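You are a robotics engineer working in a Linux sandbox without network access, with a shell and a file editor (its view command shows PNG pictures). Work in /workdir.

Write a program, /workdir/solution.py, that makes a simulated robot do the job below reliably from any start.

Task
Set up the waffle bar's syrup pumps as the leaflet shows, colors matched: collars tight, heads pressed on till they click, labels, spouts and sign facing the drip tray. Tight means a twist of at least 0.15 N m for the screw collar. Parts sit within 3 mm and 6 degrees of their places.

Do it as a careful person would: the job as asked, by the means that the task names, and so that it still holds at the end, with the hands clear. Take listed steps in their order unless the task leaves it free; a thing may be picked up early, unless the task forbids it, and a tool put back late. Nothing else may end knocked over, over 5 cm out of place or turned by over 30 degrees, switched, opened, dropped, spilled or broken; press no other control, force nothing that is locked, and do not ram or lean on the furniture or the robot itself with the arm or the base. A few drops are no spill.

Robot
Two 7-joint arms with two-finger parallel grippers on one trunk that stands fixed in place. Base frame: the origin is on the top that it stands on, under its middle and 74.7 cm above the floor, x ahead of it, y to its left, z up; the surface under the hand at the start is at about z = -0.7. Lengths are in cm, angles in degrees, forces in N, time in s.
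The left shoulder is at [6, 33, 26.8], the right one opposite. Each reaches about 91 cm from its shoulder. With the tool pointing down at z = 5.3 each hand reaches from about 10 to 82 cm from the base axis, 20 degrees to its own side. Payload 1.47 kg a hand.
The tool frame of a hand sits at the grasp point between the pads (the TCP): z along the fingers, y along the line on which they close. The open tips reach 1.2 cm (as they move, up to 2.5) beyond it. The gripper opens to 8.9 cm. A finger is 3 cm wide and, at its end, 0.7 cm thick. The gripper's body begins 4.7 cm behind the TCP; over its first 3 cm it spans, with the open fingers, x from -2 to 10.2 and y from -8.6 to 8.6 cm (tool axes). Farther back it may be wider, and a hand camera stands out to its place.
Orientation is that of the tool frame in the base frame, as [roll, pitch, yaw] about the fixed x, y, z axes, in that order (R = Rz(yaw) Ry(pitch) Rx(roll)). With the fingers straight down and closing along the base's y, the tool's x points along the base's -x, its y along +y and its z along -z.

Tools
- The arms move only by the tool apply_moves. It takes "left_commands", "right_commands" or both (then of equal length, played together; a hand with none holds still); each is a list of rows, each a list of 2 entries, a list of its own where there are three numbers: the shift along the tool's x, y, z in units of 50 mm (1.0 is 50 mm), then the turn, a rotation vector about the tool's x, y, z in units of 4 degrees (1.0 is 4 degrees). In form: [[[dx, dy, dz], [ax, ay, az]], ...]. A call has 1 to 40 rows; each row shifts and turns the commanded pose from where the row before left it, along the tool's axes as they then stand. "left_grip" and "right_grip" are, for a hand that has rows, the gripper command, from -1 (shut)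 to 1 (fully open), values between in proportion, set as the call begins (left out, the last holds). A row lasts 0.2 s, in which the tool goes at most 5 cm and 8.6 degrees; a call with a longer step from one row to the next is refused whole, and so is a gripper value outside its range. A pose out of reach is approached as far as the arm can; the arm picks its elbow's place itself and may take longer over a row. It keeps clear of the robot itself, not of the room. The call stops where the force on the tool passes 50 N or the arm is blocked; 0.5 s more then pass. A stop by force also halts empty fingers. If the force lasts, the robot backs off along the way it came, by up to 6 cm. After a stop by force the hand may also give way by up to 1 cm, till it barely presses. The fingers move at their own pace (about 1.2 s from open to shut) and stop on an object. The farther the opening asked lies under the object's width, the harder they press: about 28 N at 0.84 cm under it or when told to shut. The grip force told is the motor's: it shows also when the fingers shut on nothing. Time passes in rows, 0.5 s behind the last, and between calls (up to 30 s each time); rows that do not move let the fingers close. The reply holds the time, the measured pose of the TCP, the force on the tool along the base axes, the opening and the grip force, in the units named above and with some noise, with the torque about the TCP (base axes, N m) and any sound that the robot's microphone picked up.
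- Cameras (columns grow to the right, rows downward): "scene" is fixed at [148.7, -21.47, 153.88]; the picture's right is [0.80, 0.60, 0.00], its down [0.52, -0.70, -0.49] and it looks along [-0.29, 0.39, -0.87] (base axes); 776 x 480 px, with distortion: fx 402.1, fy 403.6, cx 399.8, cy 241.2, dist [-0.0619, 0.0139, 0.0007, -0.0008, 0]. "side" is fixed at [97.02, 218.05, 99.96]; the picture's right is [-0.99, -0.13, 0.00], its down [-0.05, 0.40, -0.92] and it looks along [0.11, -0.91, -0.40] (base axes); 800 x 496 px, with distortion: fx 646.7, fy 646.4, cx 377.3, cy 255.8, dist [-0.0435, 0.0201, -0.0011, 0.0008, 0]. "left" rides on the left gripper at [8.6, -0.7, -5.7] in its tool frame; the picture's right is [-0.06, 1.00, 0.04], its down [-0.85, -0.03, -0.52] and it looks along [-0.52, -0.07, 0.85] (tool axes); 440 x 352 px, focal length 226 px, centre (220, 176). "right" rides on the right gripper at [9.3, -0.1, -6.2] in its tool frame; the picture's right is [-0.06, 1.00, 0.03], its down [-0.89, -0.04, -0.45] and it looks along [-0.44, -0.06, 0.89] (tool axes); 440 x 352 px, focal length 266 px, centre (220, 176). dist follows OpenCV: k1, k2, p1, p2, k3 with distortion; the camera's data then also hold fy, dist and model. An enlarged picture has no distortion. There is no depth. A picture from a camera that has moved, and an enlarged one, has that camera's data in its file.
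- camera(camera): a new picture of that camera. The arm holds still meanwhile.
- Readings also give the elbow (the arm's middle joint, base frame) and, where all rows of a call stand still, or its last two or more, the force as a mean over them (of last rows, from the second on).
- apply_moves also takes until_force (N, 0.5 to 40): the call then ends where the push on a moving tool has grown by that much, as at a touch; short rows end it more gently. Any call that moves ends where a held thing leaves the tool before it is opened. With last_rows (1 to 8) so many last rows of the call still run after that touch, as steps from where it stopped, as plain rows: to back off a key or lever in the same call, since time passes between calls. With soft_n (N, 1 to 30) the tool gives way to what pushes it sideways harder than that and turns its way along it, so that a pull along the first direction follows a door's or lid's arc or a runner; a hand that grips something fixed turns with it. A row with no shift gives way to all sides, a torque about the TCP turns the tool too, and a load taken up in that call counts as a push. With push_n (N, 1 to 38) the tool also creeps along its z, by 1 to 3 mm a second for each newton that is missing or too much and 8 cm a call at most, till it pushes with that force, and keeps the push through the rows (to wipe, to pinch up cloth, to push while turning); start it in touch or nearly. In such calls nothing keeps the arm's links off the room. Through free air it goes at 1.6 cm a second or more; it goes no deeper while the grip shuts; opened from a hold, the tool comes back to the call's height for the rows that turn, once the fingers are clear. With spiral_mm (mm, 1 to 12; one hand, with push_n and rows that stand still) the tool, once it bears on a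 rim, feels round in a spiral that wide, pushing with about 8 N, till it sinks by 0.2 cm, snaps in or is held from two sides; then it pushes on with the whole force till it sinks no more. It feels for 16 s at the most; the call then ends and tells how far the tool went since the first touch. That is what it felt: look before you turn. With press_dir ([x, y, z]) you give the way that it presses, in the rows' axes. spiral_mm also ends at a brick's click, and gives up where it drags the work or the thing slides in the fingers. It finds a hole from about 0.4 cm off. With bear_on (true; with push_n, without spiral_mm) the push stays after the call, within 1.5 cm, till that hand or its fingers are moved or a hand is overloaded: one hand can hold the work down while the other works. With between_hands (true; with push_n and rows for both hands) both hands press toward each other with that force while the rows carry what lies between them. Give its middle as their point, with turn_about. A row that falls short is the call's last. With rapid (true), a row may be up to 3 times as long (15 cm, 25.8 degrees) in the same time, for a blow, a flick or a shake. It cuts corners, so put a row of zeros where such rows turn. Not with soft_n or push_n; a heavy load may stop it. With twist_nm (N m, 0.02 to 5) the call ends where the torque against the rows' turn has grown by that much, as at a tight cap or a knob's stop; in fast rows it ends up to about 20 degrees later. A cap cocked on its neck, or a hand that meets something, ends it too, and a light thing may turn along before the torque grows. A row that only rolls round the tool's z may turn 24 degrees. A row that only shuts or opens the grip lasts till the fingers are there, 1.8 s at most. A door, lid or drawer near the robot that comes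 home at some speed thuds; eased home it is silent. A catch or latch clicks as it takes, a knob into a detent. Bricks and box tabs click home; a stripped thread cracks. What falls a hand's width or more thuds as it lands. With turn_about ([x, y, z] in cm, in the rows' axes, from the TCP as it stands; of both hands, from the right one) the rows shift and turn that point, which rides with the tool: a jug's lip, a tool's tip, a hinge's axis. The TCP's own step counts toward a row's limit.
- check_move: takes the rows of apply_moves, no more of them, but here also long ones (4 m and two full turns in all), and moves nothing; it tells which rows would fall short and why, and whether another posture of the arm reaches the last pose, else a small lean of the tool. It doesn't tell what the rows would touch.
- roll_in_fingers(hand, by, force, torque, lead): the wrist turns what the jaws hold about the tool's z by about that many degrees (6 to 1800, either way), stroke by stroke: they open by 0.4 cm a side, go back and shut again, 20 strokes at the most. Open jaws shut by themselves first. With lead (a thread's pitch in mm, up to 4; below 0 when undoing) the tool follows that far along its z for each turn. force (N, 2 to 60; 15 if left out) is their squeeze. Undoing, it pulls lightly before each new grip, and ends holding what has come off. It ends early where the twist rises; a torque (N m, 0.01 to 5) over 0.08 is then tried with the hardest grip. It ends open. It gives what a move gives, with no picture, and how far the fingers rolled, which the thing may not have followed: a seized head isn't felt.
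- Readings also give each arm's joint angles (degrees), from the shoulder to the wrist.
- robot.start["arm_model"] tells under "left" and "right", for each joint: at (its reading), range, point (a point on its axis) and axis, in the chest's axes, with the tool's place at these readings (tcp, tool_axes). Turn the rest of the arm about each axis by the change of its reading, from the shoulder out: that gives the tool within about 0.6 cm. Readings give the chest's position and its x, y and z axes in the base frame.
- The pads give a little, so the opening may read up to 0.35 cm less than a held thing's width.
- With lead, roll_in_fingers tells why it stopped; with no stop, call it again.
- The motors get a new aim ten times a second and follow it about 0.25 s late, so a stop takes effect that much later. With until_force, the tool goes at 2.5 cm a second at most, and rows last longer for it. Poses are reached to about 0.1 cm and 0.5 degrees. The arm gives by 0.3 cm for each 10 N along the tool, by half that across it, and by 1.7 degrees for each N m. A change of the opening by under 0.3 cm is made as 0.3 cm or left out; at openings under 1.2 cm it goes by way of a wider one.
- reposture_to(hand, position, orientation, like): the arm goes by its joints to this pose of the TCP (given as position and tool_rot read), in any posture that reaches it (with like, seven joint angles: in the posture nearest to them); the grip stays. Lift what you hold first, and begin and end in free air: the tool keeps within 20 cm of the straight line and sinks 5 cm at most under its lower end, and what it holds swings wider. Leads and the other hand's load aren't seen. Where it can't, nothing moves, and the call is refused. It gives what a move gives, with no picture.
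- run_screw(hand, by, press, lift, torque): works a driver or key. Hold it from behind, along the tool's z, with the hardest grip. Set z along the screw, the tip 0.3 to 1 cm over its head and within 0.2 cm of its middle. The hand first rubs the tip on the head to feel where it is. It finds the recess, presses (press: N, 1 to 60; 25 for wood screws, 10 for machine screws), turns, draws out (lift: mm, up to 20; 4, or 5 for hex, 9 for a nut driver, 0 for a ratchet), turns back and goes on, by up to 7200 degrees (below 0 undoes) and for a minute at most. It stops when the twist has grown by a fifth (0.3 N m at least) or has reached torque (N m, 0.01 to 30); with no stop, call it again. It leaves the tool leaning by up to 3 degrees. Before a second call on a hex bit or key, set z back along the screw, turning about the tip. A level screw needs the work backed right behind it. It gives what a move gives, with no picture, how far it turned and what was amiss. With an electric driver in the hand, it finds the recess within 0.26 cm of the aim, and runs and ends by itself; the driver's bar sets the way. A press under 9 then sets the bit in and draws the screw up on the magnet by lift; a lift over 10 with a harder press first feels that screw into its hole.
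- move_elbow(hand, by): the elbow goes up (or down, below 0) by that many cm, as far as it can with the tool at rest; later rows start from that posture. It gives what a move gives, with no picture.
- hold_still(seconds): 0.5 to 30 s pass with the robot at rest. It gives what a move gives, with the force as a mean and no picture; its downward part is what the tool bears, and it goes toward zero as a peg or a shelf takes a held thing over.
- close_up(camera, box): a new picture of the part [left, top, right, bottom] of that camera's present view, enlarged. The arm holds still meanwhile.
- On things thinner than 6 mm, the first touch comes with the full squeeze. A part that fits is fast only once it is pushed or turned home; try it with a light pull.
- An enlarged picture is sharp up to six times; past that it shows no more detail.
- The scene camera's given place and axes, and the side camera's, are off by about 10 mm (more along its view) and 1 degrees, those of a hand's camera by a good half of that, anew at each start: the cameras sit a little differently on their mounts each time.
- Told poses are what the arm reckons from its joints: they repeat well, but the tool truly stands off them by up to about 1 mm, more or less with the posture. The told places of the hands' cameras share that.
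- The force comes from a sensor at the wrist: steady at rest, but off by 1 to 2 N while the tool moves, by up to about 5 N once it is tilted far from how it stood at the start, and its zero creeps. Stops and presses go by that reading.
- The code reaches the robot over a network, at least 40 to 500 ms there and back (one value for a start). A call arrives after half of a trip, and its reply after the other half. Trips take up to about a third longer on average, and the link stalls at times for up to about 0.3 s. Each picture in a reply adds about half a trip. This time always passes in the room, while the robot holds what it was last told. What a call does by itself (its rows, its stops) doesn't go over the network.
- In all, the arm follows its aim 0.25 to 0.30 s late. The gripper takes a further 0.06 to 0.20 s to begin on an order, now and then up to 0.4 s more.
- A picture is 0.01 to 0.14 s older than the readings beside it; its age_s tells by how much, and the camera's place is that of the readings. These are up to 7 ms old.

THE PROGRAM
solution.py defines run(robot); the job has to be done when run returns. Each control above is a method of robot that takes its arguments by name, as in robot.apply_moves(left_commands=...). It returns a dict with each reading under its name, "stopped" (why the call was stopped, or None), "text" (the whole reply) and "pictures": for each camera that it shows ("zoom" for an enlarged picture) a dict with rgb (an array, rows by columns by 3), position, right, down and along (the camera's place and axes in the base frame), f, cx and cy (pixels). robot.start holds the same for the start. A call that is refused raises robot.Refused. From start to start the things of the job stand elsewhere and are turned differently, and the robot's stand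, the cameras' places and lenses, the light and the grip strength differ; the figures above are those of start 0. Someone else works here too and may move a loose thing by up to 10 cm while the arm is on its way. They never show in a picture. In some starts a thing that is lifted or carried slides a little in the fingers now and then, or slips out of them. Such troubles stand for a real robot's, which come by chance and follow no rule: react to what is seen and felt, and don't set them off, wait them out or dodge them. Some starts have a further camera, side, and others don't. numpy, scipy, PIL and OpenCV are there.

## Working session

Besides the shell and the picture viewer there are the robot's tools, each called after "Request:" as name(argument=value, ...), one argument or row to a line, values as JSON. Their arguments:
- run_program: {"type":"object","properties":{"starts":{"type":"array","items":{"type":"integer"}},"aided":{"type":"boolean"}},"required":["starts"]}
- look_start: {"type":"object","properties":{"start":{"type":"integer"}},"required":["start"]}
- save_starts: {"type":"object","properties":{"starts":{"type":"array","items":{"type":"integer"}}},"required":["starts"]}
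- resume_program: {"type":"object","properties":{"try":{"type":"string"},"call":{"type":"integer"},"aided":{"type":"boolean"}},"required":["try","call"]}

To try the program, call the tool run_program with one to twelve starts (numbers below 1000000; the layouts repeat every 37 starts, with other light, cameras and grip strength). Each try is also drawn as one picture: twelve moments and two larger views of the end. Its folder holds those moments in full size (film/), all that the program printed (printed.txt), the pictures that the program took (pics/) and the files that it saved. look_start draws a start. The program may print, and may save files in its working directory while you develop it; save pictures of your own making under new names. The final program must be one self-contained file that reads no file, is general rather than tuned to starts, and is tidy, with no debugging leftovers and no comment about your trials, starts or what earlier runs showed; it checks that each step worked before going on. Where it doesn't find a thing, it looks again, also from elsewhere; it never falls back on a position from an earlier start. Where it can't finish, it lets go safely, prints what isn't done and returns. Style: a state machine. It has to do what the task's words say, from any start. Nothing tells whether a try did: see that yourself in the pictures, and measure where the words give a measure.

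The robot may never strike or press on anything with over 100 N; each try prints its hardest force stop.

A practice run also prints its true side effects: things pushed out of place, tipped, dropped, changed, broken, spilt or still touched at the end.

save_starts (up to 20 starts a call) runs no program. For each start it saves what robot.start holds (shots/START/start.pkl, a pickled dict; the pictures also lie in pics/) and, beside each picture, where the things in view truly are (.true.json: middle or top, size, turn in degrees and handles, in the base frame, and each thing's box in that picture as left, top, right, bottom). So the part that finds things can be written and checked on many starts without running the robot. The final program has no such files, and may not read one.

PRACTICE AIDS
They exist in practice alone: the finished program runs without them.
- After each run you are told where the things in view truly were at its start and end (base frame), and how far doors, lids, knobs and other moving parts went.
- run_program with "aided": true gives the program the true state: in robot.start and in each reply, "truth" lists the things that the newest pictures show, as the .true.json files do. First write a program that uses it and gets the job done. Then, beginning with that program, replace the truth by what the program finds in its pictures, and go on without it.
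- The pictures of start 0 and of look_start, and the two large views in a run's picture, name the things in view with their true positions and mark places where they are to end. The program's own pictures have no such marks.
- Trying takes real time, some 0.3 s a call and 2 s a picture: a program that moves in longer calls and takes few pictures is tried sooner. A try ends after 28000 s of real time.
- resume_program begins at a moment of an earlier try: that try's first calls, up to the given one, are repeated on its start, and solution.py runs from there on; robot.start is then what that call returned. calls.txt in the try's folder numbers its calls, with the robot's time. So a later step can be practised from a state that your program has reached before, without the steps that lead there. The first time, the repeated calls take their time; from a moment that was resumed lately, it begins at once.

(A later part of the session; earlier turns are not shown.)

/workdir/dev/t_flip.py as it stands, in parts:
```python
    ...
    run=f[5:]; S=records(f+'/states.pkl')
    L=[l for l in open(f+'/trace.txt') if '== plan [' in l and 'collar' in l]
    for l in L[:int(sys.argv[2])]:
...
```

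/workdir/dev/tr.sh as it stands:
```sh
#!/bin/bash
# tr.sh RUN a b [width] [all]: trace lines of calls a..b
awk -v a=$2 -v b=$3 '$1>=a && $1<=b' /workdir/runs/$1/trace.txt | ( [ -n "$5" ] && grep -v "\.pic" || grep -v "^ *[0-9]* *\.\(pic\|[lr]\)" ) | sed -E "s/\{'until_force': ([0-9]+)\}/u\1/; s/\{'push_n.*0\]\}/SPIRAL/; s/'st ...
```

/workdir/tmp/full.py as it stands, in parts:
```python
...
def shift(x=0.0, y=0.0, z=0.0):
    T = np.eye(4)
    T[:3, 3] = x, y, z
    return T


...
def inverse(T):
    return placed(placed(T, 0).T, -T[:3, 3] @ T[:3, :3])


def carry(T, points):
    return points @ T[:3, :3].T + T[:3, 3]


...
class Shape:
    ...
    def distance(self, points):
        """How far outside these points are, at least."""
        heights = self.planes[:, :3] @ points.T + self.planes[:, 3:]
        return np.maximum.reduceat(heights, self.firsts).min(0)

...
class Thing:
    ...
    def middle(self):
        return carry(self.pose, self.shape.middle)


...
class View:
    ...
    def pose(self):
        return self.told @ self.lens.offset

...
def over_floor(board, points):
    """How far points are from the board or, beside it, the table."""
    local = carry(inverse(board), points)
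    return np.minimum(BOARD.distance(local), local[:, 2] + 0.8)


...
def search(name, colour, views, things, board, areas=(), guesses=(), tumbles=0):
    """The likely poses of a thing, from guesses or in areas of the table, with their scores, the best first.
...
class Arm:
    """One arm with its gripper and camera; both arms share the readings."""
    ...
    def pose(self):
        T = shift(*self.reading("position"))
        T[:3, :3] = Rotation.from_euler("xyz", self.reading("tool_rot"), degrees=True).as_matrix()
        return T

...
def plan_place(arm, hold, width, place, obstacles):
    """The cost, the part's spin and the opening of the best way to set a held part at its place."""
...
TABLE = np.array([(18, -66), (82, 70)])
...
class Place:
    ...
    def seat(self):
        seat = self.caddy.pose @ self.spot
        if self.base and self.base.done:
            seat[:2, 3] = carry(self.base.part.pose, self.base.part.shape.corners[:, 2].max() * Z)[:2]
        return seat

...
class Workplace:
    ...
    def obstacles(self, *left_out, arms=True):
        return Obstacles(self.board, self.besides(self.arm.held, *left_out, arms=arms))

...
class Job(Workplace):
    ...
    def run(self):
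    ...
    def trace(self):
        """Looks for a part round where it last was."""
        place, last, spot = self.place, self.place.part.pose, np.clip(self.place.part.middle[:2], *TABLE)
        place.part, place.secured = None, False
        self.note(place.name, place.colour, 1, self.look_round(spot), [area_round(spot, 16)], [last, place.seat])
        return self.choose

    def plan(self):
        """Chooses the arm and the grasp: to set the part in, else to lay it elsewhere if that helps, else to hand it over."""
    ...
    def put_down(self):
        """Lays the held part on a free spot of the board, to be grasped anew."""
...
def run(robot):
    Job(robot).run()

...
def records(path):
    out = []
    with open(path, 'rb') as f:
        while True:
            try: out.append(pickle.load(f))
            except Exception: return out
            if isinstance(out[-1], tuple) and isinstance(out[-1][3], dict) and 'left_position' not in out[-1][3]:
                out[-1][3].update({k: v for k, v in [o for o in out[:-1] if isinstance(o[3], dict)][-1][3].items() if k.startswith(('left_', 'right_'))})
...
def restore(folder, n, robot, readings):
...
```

View /workdir/tmp/m314.png

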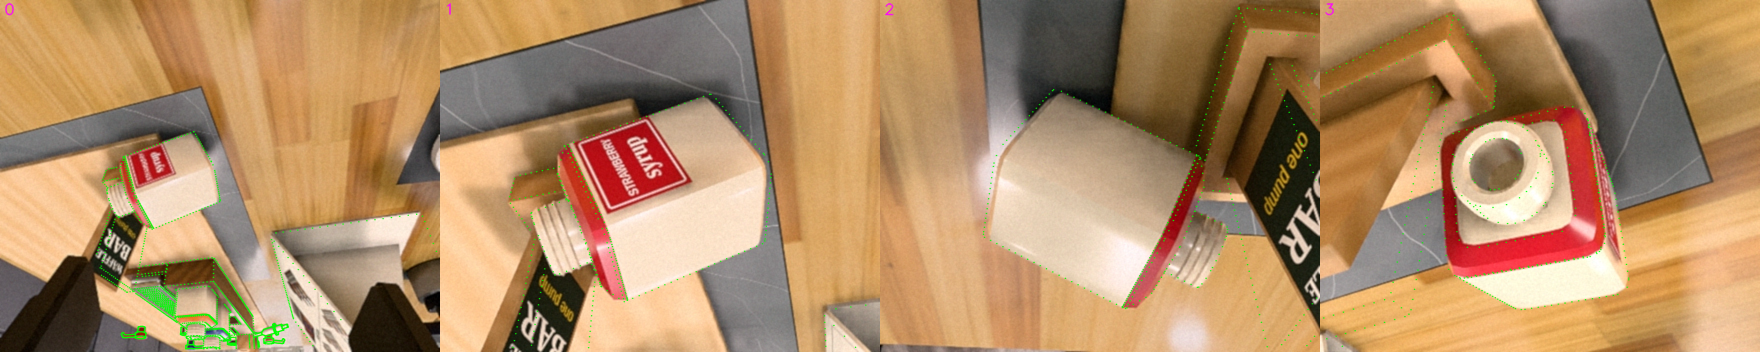

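```bash
cd /workdir && cat dev/wrap.py | head -120; sed -n 1,60p src/p5_find.py; grep -n "def over_floor" -A8 src/*.py
```

```text
# ================= DEV WRAPPER (not part of the final program) =================
import pickle, os, sys, time, traceback, copy
np.set_printoptions(precision=2, suppress=True, linewidth=220)
MID = dict(caddy=(3.75,-3.85,1.9), tray=(0,0,.9), grate=(0,0,.7), sign=(0,0,5), crock=(0,0,4.5), barrel=(0,0,5.1), collar=(0,0,.8), head=(0,-2,1.25), leaflet=(0,0,13.25))
class Dev: fits = []; n = 0; out = None; truth = {}; job = None; t0 = time.time(); pics = 0
def log(*a):
    print(f'{Dev.n:4d}', *a, file=Dev.out or sys.stdout, flush=True)
def pv(T): return f"{T[:3,3].round(2)} z{T[:3,2].round(2)} yaw{np.degrees(np.arctan2(T[1,0],T[0,0])):.1f}"
def terr(name, pose):
    m = carry(pose, np.array(MID[name], float))
    ts = [t for t in Dev.truth.values() if t['name'].split()[-1] == name]
    if not ts: return ''
    t = min(ts, key=lambda t: np.linalg.norm(m - t['centre']))
    return f"ERR{(m - t['centre']).round(2)} tilt {angle(pose[:3,2], Z):.1f}/{t['tilt']} yaw {t['yaw']}"
class Recorder:
    def __init__(self, robot):
        self._r, self.start, self.Refused = robot, robot.start, robot.Refused
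        self._k = 0; self._dump(('start', {}, robot.start))
    def _dump(self, item):
        name, kw, r = item
        if isinstance(r, dict):
            self._rd = {**self.__dict__.get('_rd', {}), **{k: v for k, v in r.items() if k.startswith(('left_', 'right_'))}}; r = {**self._rd, **r}
        if isinstance(r, dict) and r.get('pictures'):
            r = dict(r); r['pictures'] = {k: {**p, 'rgb': cv2.imencode('.jpg', np.ascontiguousarray(p['rgb']), [cv2.IMWRITE_JPEG_QUALITY, 98, cv2.IMWRITE_JPEG_SAMPLING_FACTOR, cv2.IMWRITE_JPEG_SAMPLING_FACTOR_444])[1]} for k, p in r['pictures'].items()}
        with open('calls.pkl', 'ab') as f: pickle.dump((Dev.n, name, kw, r), f)
    def __getattr__(self, name):
        if name.startswith('_'): raise AttributeError(name)
        def call(**kw):
            Dev.n += 1
            opts = {k: (np.round(v, 2).tolist() if not isinstance(v, str) else v) for k, v in kw.items() if 'commands' not in k and k not in ('box', 'like', 'camera', 'hand', 'position', 'orientation')}
            try: r = getattr(self._r, name)(**kw)
            except self.Refused as e:
                log('   REFUSED', name, opts, np.round(kw.get('position', 0), 1), np.round(kw.get('like', 0)), e); self._dump((name, kw, str(e))); raise
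            self._dump((name, kw, r))
            if name == 'close_up':
                Dev.pics += 1; Dev.truth = dict(enumerate(r.get('truth') or []))
                log('   .pic', kw['camera'])
            else:
                side = kw.get('hand') or ('left' if 'left_commands' in kw else 'right')
                extra = {k: v for k, v in r.items() if k not in ('pictures','text','truth','t','chest position','chest axes','arm_model') and not k.startswith(('left_','right_')) and 'joints allow' not in k and v is not None and k != 'stops so far'}
                extra = {k: (v.split('hand): ')[-1].split('; the comm')[0].replace('the force on the tool changed by as much as was asked', 'TOUCH') if isinstance(v, str) else v) for k, v in extra.items() if not k.startswith('stopped in')}
                if name != 'check_move': log('   ' + ('!' if extra or set(opts) - {side + '_grip', 'until_force'} else '.') + side[0], name[:5], len(kw.get(side + '_commands', [])), opts or '', r.get(side + '_position'), r.get(side + '_tool_rot'), 'F', r.get(side + '_force'), 'w', r.get(side + '_gripper_width'), extra or '')
            return r
        return call
def snapshot(job, name):
    st = dict(name=name, n=Dev.n)
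    shapes = {id(k.shape): n for n, k in KINDS.items()}; shapes[id(HOLDERS)] = 'holders'
    class P(pickle.Pickler):
        def persistent_id(self, o):
            if isinstance(o, Shape) and id(o) in shapes: return ('shape', shapes[id(o)])
            if o is job.robot: return ('robot', 0)
            if o is job.arms[0].readings: return ('readings', 0)
            if isinstance(o, View): return ('view', (getattr(o, 'n', 0), job.arms[1].lens is o.lens))
            if isinstance(o, Fitting): return ('fitting', [n for n, f in FITTINGS.items() if f is o][0])
    import types; m = sys.modules.setdefault(Arm.__module__, types.ModuleType(Arm.__module__)); m.__dict__.update({k: globals()[k] for k in ('Thing','Lens','Arm','Chain','Place','Grasp','Shape','Imprint')})
    import io; b = io.BytesIO(); P(b).dump(job.__dict__); st['job'] = b.getvalue()
    with open('states.pkl', 'ab') as f: pickle.dump(st, f)
def records(path):
    out = []
    with open(path, 'rb') as f:
        while True:
            try: out.append(pickle.load(f))
            except Exception: return out
            if isinstance(out[-1], tuple) and isinstance(out[-1][3], dict) and 'left_position' not in out[-1][3]:
                out[-1][3].update({k: v for k, v in [o for o in out[:-1] if isinstance(o[3], dict)][-1][3].items() if k.startswith(('left_', 'right_'))})
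def decode(r):
    if isinstance(r, dict) and r.get('pictures'):
        r = dict(r); r['pictures'] = {k: {**p, 'rgb': cv2.imdecode(p['rgb'], 1)} for k, p in r['pictures'].items()}
    return r
def view_of(rec, arm):
    n, name, kw, r = rec; r = decode(r); side = kw['camera']
    v = View(r['pictures']['zoom'], arm.lens, arm.mount, r[side+'_gripper_width']); v.n = n; v.truth = r.get('truth'); return v
def restore(folder, n, robot, readings):
    import io
    st = [s for s in records(folder + '/states.pkl') if s['n'] <= n]
    st = [s for s in st if s['n'] == st[-1]['n']][0]
    calls = {c[0]: c for c in records(folder + '/calls.pkl')}; views = []
    class U(pickle.Unpickler):
        def find_class(self, module, name):
            return globals()[name] if name in ('Thing','Lens','Arm','Chain','Place','Grasp','Shape','Imprint') else super().find_class(module, name)
        def persistent_load(self, p):
            k, v = p
            if k == 'view':
                if v[0] not in calls: return None
                views.append((View.__new__(View), v)); return views[-1][0]
            return {'shape': lambda: HOLDERS if v == 'holders' else KINDS[v].shape, 'robot': lambda: robot, 'readings': lambda: readings, 'fitting': lambda: FITTINGS[v]}[k]()
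    job = Job.__new__(Job); job.__dict__.update(U(io.BytesIO(st['job'])).load())
    for v, (k, left) in views: v.__dict__.update(view_of(calls[k], job.arms[int(left)]).__dict__)
    for arm in job.arms:
        if not hasattr(arm.chain, 'shy'):
            arm.chain.shy = 24.0
            for t in job.things:
                if t.name == 'leaflet': arm.chain.mind(t)
    job.__dict__.setdefault('seeks', 0)
    for t in job.things: t.__dict__.setdefault('gone', False)
    Dev.job = job
    return job, st
def spy(owner, name, after):
    f = owner[name] if isinstance(owner, dict) else getattr(owner, name)
    def g(*a, **k):
        t = time.process_time(); r = f(*a, **k); after(r, time.process_time() - t, *a, **k); return r
    if isinstance(owner, dict): owner[name] = g
    else: setattr(owner, name, g)
def state_spy(name):
    f = getattr(Job, name)
    def g(self):
        log(f'== {name} [{self.place and self.place.title}] {self.arm.side} {time.time() - Dev.t0:.0f}s')
        if Dev.out: snapshot(self, name)
        try: return f(self)
        except Trouble as e: log('TROUBLE', e); raise
        except Exception as e: log('TROUBLE EXC', traceback.format_exc()); raise
    setattr(Job, name, g)
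for _n in 'survey read_labels choose seek trace locate plan pick carry_over insert tighten press check recover finish hand_over put_down inspect take_stock aim_spout'.split():
    if hasattr(Job, _n): state_spy(_n)
def _search(r, t, name, colour, *a, **k):
    d = distinct(r)[:4]
    log(' search', name, colour or '', [round(float(s), 2) for s, _ in d], pv(r[0][1]) if r else '', terr(name, r[0][1]) if r else '', f'{t:.1f}s')
spy(globals(), 'search', _search)


# ------------------------------------------------------------------ finding things

class Kind:
    """A sort of thing.

    It is told by its shape and by a paint, which it wears in patches under some breadth: between two heights and on its label.
    Par is what it scores when in plain sight. It may lie in any of the rests, give or take the wobble.
    """

    def __init__(self, shape, paint, breadth, heights, par, rests=((0, 0, 0),), wobble=4, label=()):
        self.shape, self.paint, self.breadth, self.par, self.wobble = shape, paint, breadth, par, wobble
        spots = shape.skin[(shape.skin[:, 2] > heights[0]) & (shape.skin[:, 2] < heights[1])]
        self.spots = np.array([*label, *CHANCE.permutation(spots)])[:70]
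        self.rests = Rotation.from_rotvec(np.array(rests, float), degrees=True)


CHANCE = np.random.default_rng(0)
SURE, LIKELY, POSSIBLE = 0.8, 0.62, 0.3
LABEL = box(np.linspace(-1.9, 1.9, 6), [-2.7], np.linspace(3.1, 6.0, 6))
SIDES = [(90, 0, 0), (-90, 0, 0), (0, 90, 0), (0, -90, 0)]
KINDS = {"caddy": Kind(CADDY, "brown", 20, (1, 4), 0.22, wobble=0),
         "leaflet": Kind(LEAFLET, "paper", 60, (1, 20), 0.3, wobble=0),
         "tray": Kind(TRAY, "steel", 10, (1, 2), 0.4, [(0, 0, 0), (0, 0, 0), (18, 0, 0)], 1),
         "grate": Kind(GRATE, "steel", 10, (1, 2), 0.42, [(0, 0, 0), (0, 0, 0), (14, 0, 0)], 1),
         "sign": Kind(SIGN, "dark", 9, (3, 9.5), 0.38, [(0, 0, 0), (50, 0, 0), (80, 0, 0), (0, 90, 0)], 10),
         "crock": Kind(CROCK, None, 2.5, (6.62, 7.4), 0.28, [(0, 0, 0)] * 3 + SIDES, label=LABEL[::2]),
         "barrel": Kind(BARREL, "white", 4, (0, 8.8), 0.26, [(80, 0, 0), (84, 0, 0), (0, 0, 0)], 10),
         "collar": Kind(COLLAR, "black", 5, (0, 2), 0.38, [(0, 0, 0), (180, 0, 0), (90, 0, 0)], 8),
         "head": Kind(HEAD, None, 4, (0.8, 3), 0.38, [(0, 0, 0), (15, 0, 0), (0, 180, 0), (0, 90, 0), (0, -90, 0)], 8)}


class Glow:
    """How well a paint stands out in space, over some views, apart from known things that wear it too."""

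    def __init__(self, views, paint, size, alike):
        self.maps = [(view, view.contrast(paint, size, alike)) for view in views]

    def __call__(self, groups):
        sums = sum(sample(image, view.project(groups)[0]) for view, image in self.maps).mean(-2)
        return np.maximum(sums[..., 0], 0) / (sums[..., 1] + 1.0)

    def where_seen(self, points, things):
        sums = sum(sample(image, view.project(points[view.shows(points, things, -0.02)])[0]).sum(0) for view, image in self.maps)
        return max(sums[0], 0) / (sums[1] + 0.5 * len(points))


def outside(things, points, margin=0.0):
    """Which points lie outside all of the things."""
    clear = np.ones(len(points), bool)
    for thing in things:
        close = clear & (np.linalg.norm(points - thing.middle, axis=1) < thing.shape.radius + margin)
        if close.any():
            clear[close] = thing.shape.distance(carry(inverse(thing.pose), points[close])) > margin
    return clear


def candidates(kind, glow, things, low, high):
    """Poses within a box, whose floor is the table, at which a kind of thing covers patches of a paint."""
src/p5_find.py:144:def over_floor(board, points):
src/p5_find.py-145-    """How far points are from the board or, beside it, the table."""
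src/p5_find.py-146-    local = carry(inverse(board), points)
src/p5_find.py-147-    return np.minimum(BOARD.distance(local), local[:, 2] + 0.8)
src/p5_find.py-148-
src/p5_find.py-149-
src/p5_find.py-150-def tumbled(shape, pose):
src/p5_find.py-151-    """A pose shifted and turned by chance."""
src/p5_find.py-152-    middle = shift(*carry(pose, shape.middle))
```

```bash
cd /workdir && cat > dev/slips.py <<'E'
import glob,re,sys
for f in sorted(glob.glob('runs/'+sys.argv[1]+'/trace.txt')):
    L=open(f).read().split('\n')
    for i,l in enumerate(L):
        if 'TROUBLE the part slipped' in l:
            st=[x for x in L[:i] if '==' in x][-1]; before=[x for x in L[:i] if ' refine ' in x][-1]
            after=[x for x in L[i:] if ' refine ' in x][:1]
            g=lambda s:re.sub(r'\s+',' ',s.split('refine')[1].split('yaw')[0])
            at=re.search(r'\[[^\]]*\]',L[i-1].split('}')[-2] if L[i-1].count('}')>1 else L[i-1])
            print(f[5:17],l[:4],st.split()[2],'|',g(before),'->',g(after[0]) if after else None, at and at.group(0))
E
python dev/slips.py '0[23][06789]_*' | cut -c1-190
```

```text
027_start196  313 carry_over |  barrel [53.11 50.77 -0.39] z[-0.33 -0.9 0.27]  ->  barrel [52.82 50.31 -0.34] z[-0.23 -0.94 0.27]  [49.94, 42.12, 19.35]
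027_start196  825 carry_over |  sign [ 40.39 -31.17 0.51] z[-0. -0. 1.]  ->  sign [ 29.73 -24.74 -0.06] z[0.3 0.16 0.94]  [46.27, -19.32, 27.26]
027_start198  361 carry_over |  barrel [47.23 34.53 1.33] z[ 0.13 0.98 -0.14]  ->  barrel [47.16 34.63 1.32] z[ 0.03 0.99 -0.14]  [48.41, 44.29, 14.46]
027_start200  452 carry_over |  head [68.61 -3.45 0.47] z[0. 0. 1.]  ->  head [68.3 -5.5 3.08] z[ 0.05 -0.01 -1. ]  [68.64, -3.45, 15.22]
027_start201  198 pick |  crock [ 39.9 -29.72 0.45] z[-0. -0. 1.]  ->  crock [ 39.87 -29.87 0.45] z[-0. 0. 1.]  [39.88, -29.64, 10.54]
027_start201  328 carry_over |  barrel [40.47 12.33 0.83] z[0.82 0.54 0.15]  ->  barrel [54.54 27.33 0.86] z[-0.26 -0.95 0.15]  [47.78, 3.17, 18.21]
027_start205  137 put_down |  grate [59.06 11.73 0.39] z[-0. -0. 1.]  ->  grate [59.42 12.26 0.39] z[-0. 0. 1.]  [59.08, 11.75, 14.69]
027_start206  283 carry_over |  crock [ 30.46 -46.07 -0.17] z[-0.05 -0.17 0.98]  ->  crock [ 29.62 -43.44 2.92] z[0.27 0.96 0.01]  [30.09, -47.27, 17.98]
028_start251   94 carry_over |  grate [62.03 3.85 -0.05] z[ 0. -0. 1.]  ->  grate [58.85 2.32 -0.05] z[ 0. -0. 1.]  [56.51, 1.36, 14.92]
028_start251  154 pick |  crock [ 39.3 -22.62 -0.05] z[ 0. -0. 1.]  ->  crock [ 39.07 -22.46 -0.05] z[-0. -0. 1.]  [39.26, -22.66, 10.08]
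028_start251  569 carry_over |  head [66.93 25.58 -0.04] z[ 0. -0. 1.]  ->  head [58.88 1.28 1.39] z[ 1. 0.07 -0.03]  [56.37, 7.74, 17.2]
028_start255  194 carry_over |  crock [ 48.03 -28.08 -0. ] z[-0. -0. 1.]  ->  crock [ 46.45 -25.98 -0. ] z[-0. 0. 1.]  [48.02, -28.11, 18.22]
028_start257  270 carry_over |  barrel [69.67 41.1 -0.2 ] z[-0.99 0. 0.15]  ->  barrel [36.21 13.69 -0.25] z[-0.6 0.78 0.16]  [60.49, 41.15, 16.79]
028_start258  360 carry_over |  collar [40.75 36.59 -0.09] z[0. 0. 1.]  ->  collar [41.36 36.58 -0.09] z[-0. -0. 1.]  [40.71, 36.61, 6.02]
029_start260   59 pick |  tray [ 57.05 -30.29 -0.13] z[-0. 0. 1.]  ->  tray [ 57.96 -30.39 -0.12] z[-0. -0. 1.]  [59.64, -30.57, 6.65]
029_start261  134 carry_over |  crock [ 35.85 -11.26 0.33] z[-0. 0. 1.]  ->  crock [32. -8.27 2.62] z[-0.01 1. 0.03]  [35.86, -11.24, 18.55]
029_start267  138 carry_over |  grate [65.93 7.83 0.36] z[0. 0. 1.]  ->  grate [53.8 3.75 2.73] z[ 0.2 -0.04 0.98]  [51.35, 4.24, 14.74]
029_start267  334 carry_over |  barrel [60.18 46.79 0.54] z[0.82 0.57 0.04]  ->  barrel [58.1 47.22 0.56] z[0.63 0.77 0.04]  [67.49, 52.54, 13.23]
029_start267  608 carry_over |  head [48.83 52.31 -0.78] z[0. 0. 1.]  ->  head [54.54 22.81 2.62] z[ 0.02 -0.04 -1. ]  [52.55, 26.71, 16.74]
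029_start268  303 carry_over |  barrel [59.87 45.03 -0.37] z[ 0.36 -0.92 0.15]  ->  barrel [60.41 48.66 -0.35] z[ 0.79 -0.6 0.15]  [63.07, 36.77, 18.83]
029_start268  621 carry_over |  head [66.61 13.6 0.05] z[ 0. -0. 1.]  ->  head [67.7 5.56 2.65] z[-0.02 -0.02 -1. ]  [66.64, 13.59, 14.72]
029_start278  129 carry_over |  grate [58.3 11.89 0.17] z[ 0. -0. 1.]  ->  grate [48.42 4.69 2.69] z[-0.11 -0.02 0.99]  [47.06, 4.44, 14.9]
030_start307   99 pick |  grate [60.34 6.66 0.1 ] z[0. 0. 1.]  ->  grate [60.45 6.67 0.1 ] z[ 0. -0. 1.]  [60.38, 6.63, 5.81]
030_start308  193 carry_over |  crock [ 52.83 -32.84 0.01] z[0. 0. 1.]  ->  crock [ 52.48 -32.25 0.01] z[-0. -0. 1.]  [52.79, -32.8, 17.03]
030_start308  220 carry_over |  crock [ 52.48 -32.24 0.01] z[-0. -0. 1.]  ->  crock [ 52.6 -29.48 2.69] z[0.01 1. 0.03]  [52.52, -32.22, 18.32]
030_start310  301 carry_over |  barrel [50.13 57.98 0.26] z[ 0.38 -0.91 0.15]  ->  barrel [48.22 62.29 0.26] z[ 0.38 -0.91 0.15]  [53.69, 49.33, 15.38]
030_start311  334 carry_over |  collar [40.97 37.56 0.49] z[-0. 0. 1.]  ->  collar [50.72 18.43 0.49] z[ 0. -0. 1.]  [40.94, 37.53, 14.57]
030_start314  225 carry_over |  crock [ 32.91 -35.19 0.07] z[0. 0. 1.]  ->  crock [ 34.27 -35.62 2.44] z[ 0.92 -0.06 0.39]  [32.92, -35.13, 18.21]
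030_start319  264 carry_over |  barrel [35.44 27.99 0.87] z[-0.61 0.79 0.03]  ->  barrel [44.5 45.79 0.06] z[0.39 0.91 0.15]  [30.15, 35.78, 15.45]
030_start321  195 carry_over |  crock [ 32.76 -21.7 -0.13] z[-0. 0. 1.]  ->  crock [ 34.12 -21.54 -0.13] z[-0. 0. 1.]  [32.79, -21.69, 18.47]
```

```bash
cd /workdir && cat > dev/t_drop.py <<'E'
"""python -m dev.t_drop NAME N [seed]: planning from random dropped poses."""
from dev.full import *
import collections
from scipy import ndimage
name,N=sys.argv[1],int(sys.argv[2]); seed=int(sys.argv[3]) if len(sys.argv)>3 else 0
only=[int(a) for a in sys.argv[4:]]
runs=sorted(glob.glob('/workdir/runs/0[23][09]_start[23]??'))
G=.2; LO=np.array([0,-80.])
def heights(job,part):
    xs,ys=np.meshgrid(np.arange(0,100,G),np.arange(-80,80,G),indexing='ij')
    P=carry(inverse(job.board),np.stack([xs,ys,0*xs],-1).reshape(-1,3))
    H=(job.board[2,3]-.8*~((P[:,0]>-38)&(P[:,0]<44)&(P[:,1]>-28)&(P[:,1]<6))).reshape(xs.shape)
    K=np.full(H.shape,-9.)
    for t in job.things:
        if t is not part:
            p=carry(t.pose,t.shape.skin); i=((p[:,:2]-LO)/G).astype(int); ok=(i>=0).all(1)&(i<H.shape).all(1)
            np.maximum.at(K,tuple(i[ok].T),p[ok,2])
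    return np.maximum(H,ndimage.grey_closing(K,size=5))
def settle(H,shape,com,xy,rng):
    pts=np.vstack([shape.corners,shape.skin[::3]])-com
    def h(R,xy):
        p=R.apply(pts); i=((p[:,:2]+xy-LO)/G).astype(int)
        return (H[i[:,0],i[:,1]]-p[:,2]).max()
    R=Rotation.random(random_state=rng.integers(1e9)); z=h(R,xy)
    for k in range(2500):
        s=10**rng.uniform(-1.5,0); R2=Rotation.from_rotvec(rng.normal(size=3)*[8,8,2]*s,degrees=True)*R; xy2=xy+rng.normal(size=2)*.35*s
        z2=h(R2,xy2)
        if z2<z: R,xy,z=R2,xy2,z2
    T=np.eye(4); T[:3,:3]=R.as_matrix(); T[:3,3]=np.r_[xy,z]-R.apply(com); return T
COM=dict(head=(0,-.25,1.5),crock=(0,0,3.7),barrel=(0,0,6.2))
class Stop(Exception): pass
def trial(job):
    part=job.place.part; steps=[]
    def use(arm): job.arm=arm
    def travel(*poses):
        job.arm.aim=poses[0]
    def set_free():
        a=job.arm; pose=a.aim@a.hold
        part.pose=shift(z=-over_floor(job.board,carry(pose,part.shape.corners)).min())@pose; a.held=None
        part.pose=resettle(part)
    job.use,job.travel,job.set_free=use,travel,set_free
    for k in range(3):
        try: job.plan()
        except Trouble: return steps+['NONE']
        a=job.arm; a.held,a.hold,a.held_width,job.lie=part,inverse(job.grasp.pose),job.grasp.width,part.pose
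        a.aim=part.pose@job.grasp.pose; a.readings[a.side+'_gripper_width']=job.grasp.width
        if not job.aside: return steps+['set' if plan_place(a,a.hold,a.held_width,job.place,job.obstacles(arms=False))[0]<np.inf else 'pass']
        steps.append('shift'); job.put_down()
    return steps+['LOOP']
Arm.body=lambda self: []
count=collections.Counter(); cache={}
for k in only or range(seed,seed+N):
    rng=np.random.default_rng(k); run=runs[rng.integers(len(runs))]
    L=[l for l in open(run+'/trace.txt') if '== plan [' in l and name+']' in l]
    if not L: continue
    n=int(L[rng.integers(len(L))].split()[0])
    job,_=restore(run,n,None,{}); part=job.place.part
    st=[s for s in records(run+'/states.pkl') if s['n']==n]
    H=heights(job,part); u=rng.uniform(); share=0 if u<.5 else rng.uniform()
    xy=np.clip(part.middle[:2]*(1-share)+job.place.seat[:2,3]*share+rng.normal(size=2)*4,TABLE[0]+6,TABLE[1]-6)
    com=np.array(COM.get(name,part.shape.middle),float)
    def resettle(part):
        H=heights(job,part); pts=np.vstack([part.shape.corners])-com; R=Rotation.from_matrix(part.pose[:3,:3]); c=carry(part.pose,com)
        z=-R.apply(pts)[:,2].min()
        for _ in range(1500):
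            R2=Rotation.from_rotvec(rng.normal(size=3)*[1,1,0]*10**rng.uniform(-1,.3),degrees=True)*R; z2=-R2.apply(pts)[:,2].min()
            if z2<z: R,z=R2,z2
        T=np.eye(4); T[:3,:3]=R.as_matrix(); T[:3,3]=np.r_[c[:2],z+job.board[2,3]]-R.apply(com); return T
    part.pose=settle(H,part.shape,com,xy,rng); pose=part.pose; B=inverse(job.board)
    t0=time.process_time(); steps=trial(job); t=time.process_time()-t0
    count[' '.join(steps)]+=1
    if only or steps[-1] in('NONE','LOOP') or len(steps)>2:
        m=carry(pose,part.shape.middle)
        near=[th.name for th in job.things if th is not part and th.shape.distance(carry(inverse(th.pose)@pose,part.shape.corners)).min()<2.5]
        print(k,run[-12:],n,steps,'at',m.round(0),'board',carry(B,m).round(1),'up',pose[2,:3].round(2),near,f'{t:.0f}s',flush=True)
print(name,dict(count))
E
export OMP_NUM_THREADS=1; (time python -m dev.t_drop crock 60 > tmp/d_crock.txt 2>&1 &  time python -m dev.t_drop head 60 > tmp/d_head.txt 2>&1; wait); cat tmp/d_crock.txt tmp/d_head.txt
```

```text
2 030_start318 116 ['NONE'] at [ 25. -39.   2.] board [-36.4  17.1   1.9] up [-1. -0. -0.] ['crock'] 1s
5 030_start312 200 ['shift', 'shift', 'shift', 'LOOP'] at [ 39. -27.   3.] board [-16.6   2.8   2.7] up [-1. -0. -0.] ['caddy', 'leaflet'] 4s
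13 030_start319 184 ['NONE'] at [40.  5.  7.] board [5.8 1.2 6.5] up [ 1.  0. -0.] ['caddy', 'grate', 'crock'] 2s
25 030_start307 149 ['NONE'] at [ 34. -31.   3.] board [-31.6   6.8   2.6] up [0.99 0.08 0.12] ['holders', 'sign'] 2s
28 030_start311 182 ['NONE'] at [33. -4.  2.] board [1.4 9.6 1.9] up [1. 0. 0.] ['caddy', 'leaflet'] 2s
30 029_start261 257 ['NONE'] at [31. -3.  3.] board [-10.3   9.5   2.9] up [ 0.98 -0.09  0.19] ['caddy', 'leaflet'] 2s
34 029_start260 142 ['shift', 'shift', 'shift', 'LOOP'] at [ 28. -24.   2.] board [-20.1  10.    2.2] up [ 0.99 -0.03 -0.11] [] 3s
38 029_start264 149 ['shift', 'shift', 'shift', 'LOOP'] at [ 46. -45.   2.] board [-41.8  -4.6   1.9] up [-1.  0.  0.] [] 3s
40 030_start308 209 ['shift', 'shift', 'shift', 'LOOP'] at [50. -4.  6.] board [ 4.3 -5.6  6.2] up [-0.99  0.12  0.  ] ['caddy', 'grate', 'tray', 'crock'] 5s
42 029_start261 365 ['NONE'] at [32.  0.  3.] board [-6.7  8.3  2.7] up [ 0.82 -0.57  0.  ] ['caddy', 'leaflet'] 1s
54 029_start266 118 ['NONE'] at [ 40. -19.   3.] board [-23.7  -0.8   2.7] up [-0. -1. -0.] ['holders', 'sign', 'crock'] 2s
crock {'pass': 12, 'set': 25, 'NONE': 7, 'shift pass': 2, 'shift shift shift LOOP': 4, 'shift set': 10}
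0 030_start318 504 ['NONE'] at [51. 48.  0.] board [51.  -7.4  0.1] up [-0.93  0.18  0.31] [] 0s
5 030_start312 575 ['NONE'] at [57.  8.  1.] board [ 17.3 -16.8   0.9] up [0.93 0.18 0.31] ['caddy'] 0s
6 029_start269 520 ['NONE'] at [49. 41.  1.] board [ 37.3 -10.3   0.9] up [-0.93  0.18  0.31] [] 0s
7 030_start321 652 ['NONE'] at [44. 17.  5.] board [15.8 -2.2  4.5] up [0.93 0.08 0.36] ['caddy', 'grate', 'crock'] 7s
11 029_start262 474 ['NONE'] at [58. 24.  2.] board [ 31.3 -20.    0.9] up [0.93 0.18 0.31] [] 0s
12 030_start310 472 ['NONE'] at [41. 38.  1.] board [33.9  4.5  0.6] up [-0.89  0.33  0.31] ['holders', 'head'] 0s
13 030_start319 580 ['NONE'] at [46. 21.  1.] board [21.6 -5.6  0.9] up [0.93 0.18 0.31] ['caddy'] 0s
14 029_start262 623 ['NONE'] at [58.  7.  2.] board [ 14.1 -20.9   0.9] up [-0.93  0.18  0.31] [] 0s
15 030_start321 652 ['NONE'] at [53. 33.  2.] board [ 32.1 -12.    0.9] up [-0.93  0.18  0.31] [] 0s
18 030_start319 520 ['NONE'] at [50. 42.  1.] board [ 42.1 -10.    0.9] up [0.93 0.18 0.31] [] 0s
19 030_start310 556 ['NONE'] at [57. 38.  2.] board [ 35.7 -11.5   0.9] up [0.93 0.18 0.31] [] 0s
21 029_start266 559 ['NONE'] at [50. 20.  1.] board [16.  -9.8  0.9] up [0.93 0.18 0.31] ['caddy', 'grate', 'tray'] 0s
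22 030_start316 499 ['NONE'] at [27. 44.  1.] board [44.2  7.4  0.1] up [0.93 0.18 0.31] [] 0s
24 029_start268 552 ['NONE'] at [56. 30.  1.] board [ 35.9 -12.8   0.9] up [-0.93  0.18  0.31] [] 0s
25 030_start307 471 ['NONE'] at [31. 27.  0.] board [26.6  9.4  0.1] up [0.93 0.18 0.31] [] 0s
26 030_start318 504 ['NONE'] at [53. 55.  0.] board [58.1 -9.9  0.1] up [-0.93  0.18  0.31] [] 0s
27 029_start259 584 ['NONE'] at [71. 40.  0.] board [ 32.9 -32.4   0.1] up [-0.93  0.18  0.31] [] 0s
28 030_start311 582 ['NONE'] at [43.  9.  6.] board [14.2 -0.4  5.4] up [ 0.23 -0.55  0.8 ] ['caddy', 'crock', 'collar'] 5s
29 030_start321 524 ['shift', 'NONE'] at [47. 11.  7.] board [ 9.9 -4.4  6. ] up [ 0.52 -0.83  0.18] ['caddy', 'grate', 'tray', 'collar', 'barrel', 'crock'] 9s
30 029_start261 656 ['NONE'] at [53. 41.  1.] board [ 32.7 -14.1   0.9] up [0.93 0.18 0.31] [] 0s
31 030_start308 653 ['NONE'] at [65. 18.  1.] board [ 26.8 -20.2   0.9] up [0.93 0.18 0.31] [] 0s
32 030_start319 465 ['NONE'] at [51. 13.  3.] board [ 13.2 -10.1   2.2] up [ 0.82 -0.48  0.31] ['caddy', 'grate', 'tray'] 0s
33 030_start319 520 ['NONE'] at [47. -3.  6.] board [-2.4 -5.5  5.6] up [-0.56 -0.64  0.52] ['caddy', 'grate', 'tray', 'crock', 'crock'] 23s
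34 029_start260 478 ['NONE'] at [60. 14.  1.] board [ 21.1 -17.8   0.9] up [0.93 0.18 0.31] [] 0s
39 030_start323 514 ['NONE'] at [52. 27.  1.] board [ 29.4 -11.1   0.9] up [0.93 0.18 0.31] [] 0s
41 030_start311 582 ['NONE'] at [51. 15.  1.] board [21.  -8.5  0.9] up [-0.93  0.18  0.31] ['caddy'] 0s
42 029_start261 770 ['NONE'] at [58. 37.  1.] board [ 28.6 -18.6   0.9] up [0.93 0.18 0.31] [] 0s
43 030_start307 527 ['NONE'] at [31. 37.  0.] board [36.4  8.6  0.1] up [-0.93  0.18  0.31] [] 0s
44 030_start312 456 ['NONE'] at [46. 36.  0.] board [46.  -6.7  0.1] up [-0.93  0.18  0.31] [] 0s
46 030_start307 581 ['NONE'] at [66. 30.  1.] board [ 29.  -26.2   0.6] up [-0.9   0.31  0.31] [] 0s
47 029_start261 770 ['NONE'] at [41. 23.  5.] board [15.8 -1.7  4.6] up [ 0.65 -0.06  0.76] ['caddy', 'grate', 'tray', 'crock'] 9s
53 030_start316 440 ['NONE'] at [37. 22.  3.] board [21.9 -1.4  2.4] up [-0.76 -0.57  0.31] ['caddy', 'holders'] 0s
54 029_start266 444 ['NONE'] at [60. 29.  1.] board [ 24.6 -19.3   0.9] up [0.93 0.18 0.31] [] 0s
56 029_start267 624 ['NONE'] at [63. 26.  1.] board [ 21.6 -18.3   0.9] up [0.93 0.18 0.31] [] 0s
57 029_start260 591 ['NONE'] at [72. -2. -0.] board [  6.9 -32.1   0.1] up [0.93 0.18 0.31] [] 0s
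59 030_start316 499 ['NONE'] at [34. 35.  2.] board [34.6  1.1  1.2] up [ 0. -0.  1.] ['holders'] 2s
head {'NONE': 35, 'set': 6, 'pass': 14, 'shift NONE': 1}
real	1m22.716s
user	1m20.212s
sys	0m1.133s

real	1m36.217s
user	2m54.590s
sys	0m2.340s
```

```bash
cd /workdir && cp -r src old/src_v2_run030 && cat dev/ed.py && dev/tr.sh 028_start251 585 640 170 | cut -c1-170 | grep -v "search\|misfit" | head -40
```

```text
def edit(p, *pairs):
    p='/workdir/'+p; s=open(p).read()
    for a,b in zip(pairs[::2],pairs[1::2]):
        assert s.count(a)==1,(p,s.count(a),a)
        s=s.replace(a,b)
    open(p,'w').write(s)
def method(p, name, new):
    """replace a def (any indent) by name"""
    import re
    p='/workdir/'+p; s=open(p).read()
    ms=list(re.finditer(r'^( *)def %s\('%name,s,re.M)); assert len(ms)==1,(name,len(ms))
    m=ms[0]; e=re.compile(r'\n+(?= {0,%d}\S)|\n*\Z'%len(m[1])).search(s,m.end())
    open(p,'w').write(s[:m.start()]+new.strip('\n')+s[e.start():])
 585 refine head [58.88 1.28 1.39] z[1. 0.07 -0.03] yaw101.1 ERR[-0.04 0.01 0.07] tilt 91.4/90 yaw 94.0
 585 == plan [blue head] left 2071s
 585 plan_pick left inf None None 0.0s
 585 plan_pick right inf None None 0.0s
 585 plan_pick left inf None None 0.0s
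 585 plan_pick left 6.9 [57.96 1.32 3.04] z[0.4 -0.03 -0.91] yaw5.6 4.050000000000001 0.8s
 585 == pick [blue head] left 2072s
 589 fit pick 1 share 0.43 [-0.03 -0.06 0. ] 0.0
 589 fit pick 3 share 0.46 [-0. 0. 0.] 0.0
 589 refine head [58.88 1.3 1.38] z[1. 0.06 -0.01] yaw97.6 ERR[-0.06 0.02 0.08] tilt 90.8/90 yaw 94.0
 594 fit __init__ 1 share 0.32 [0.05 -0. 0.04] 1.3
 595 == carry_over [blue head] left 2095s
 595 == hand_over [blue head] left 2095s
 598 hold 0.78 0.77 vs grasp [3.64 -0. 3.39] [-73.5 -95.8 46.8] ERR[-0.05 0.04 0.02] tilt 58.2/58 yaw -26.0
 601 fit hand_over 1 share 0.48 [0.05 -0.02 -0.03] 0.3
 607 fit __init__ 1 share 0.45 [0.05 -0.05 0.03] 0.8
 610 == carry_over [blue head] right 2140s
 612 caddy 1 share 0.77 [0.05 0. ] 0.0 stray 0.06 ERR[0.09 0.12 0.05] tilt 0.0/0 yaw 90.0
 613 hold 0.63 0.59 vs grasp [0.02 0. 0.08] [0. 0. 0.] ERR[0.08 -0.05 -0.1 ] tilt 0.2/2 yaw 91.0
 614 == insert [blue head] right 2154s
 615 !r apply 23 u4 [41.96, -2.25, 17.12] [180.0, 0.2, 0.2] F [1.1, -1.6, 1.1] w 2.81 {'TOUCH'}
 615 above 0.9
 627 == press [blue head] right 2201s
 630 !r apply 21 u4 [41.98, -2.22, 17.77] [179.9, -0.1, 0.3] F [0.9, -1.2, 1.2] w 0.0 {'TOUCH'}
```

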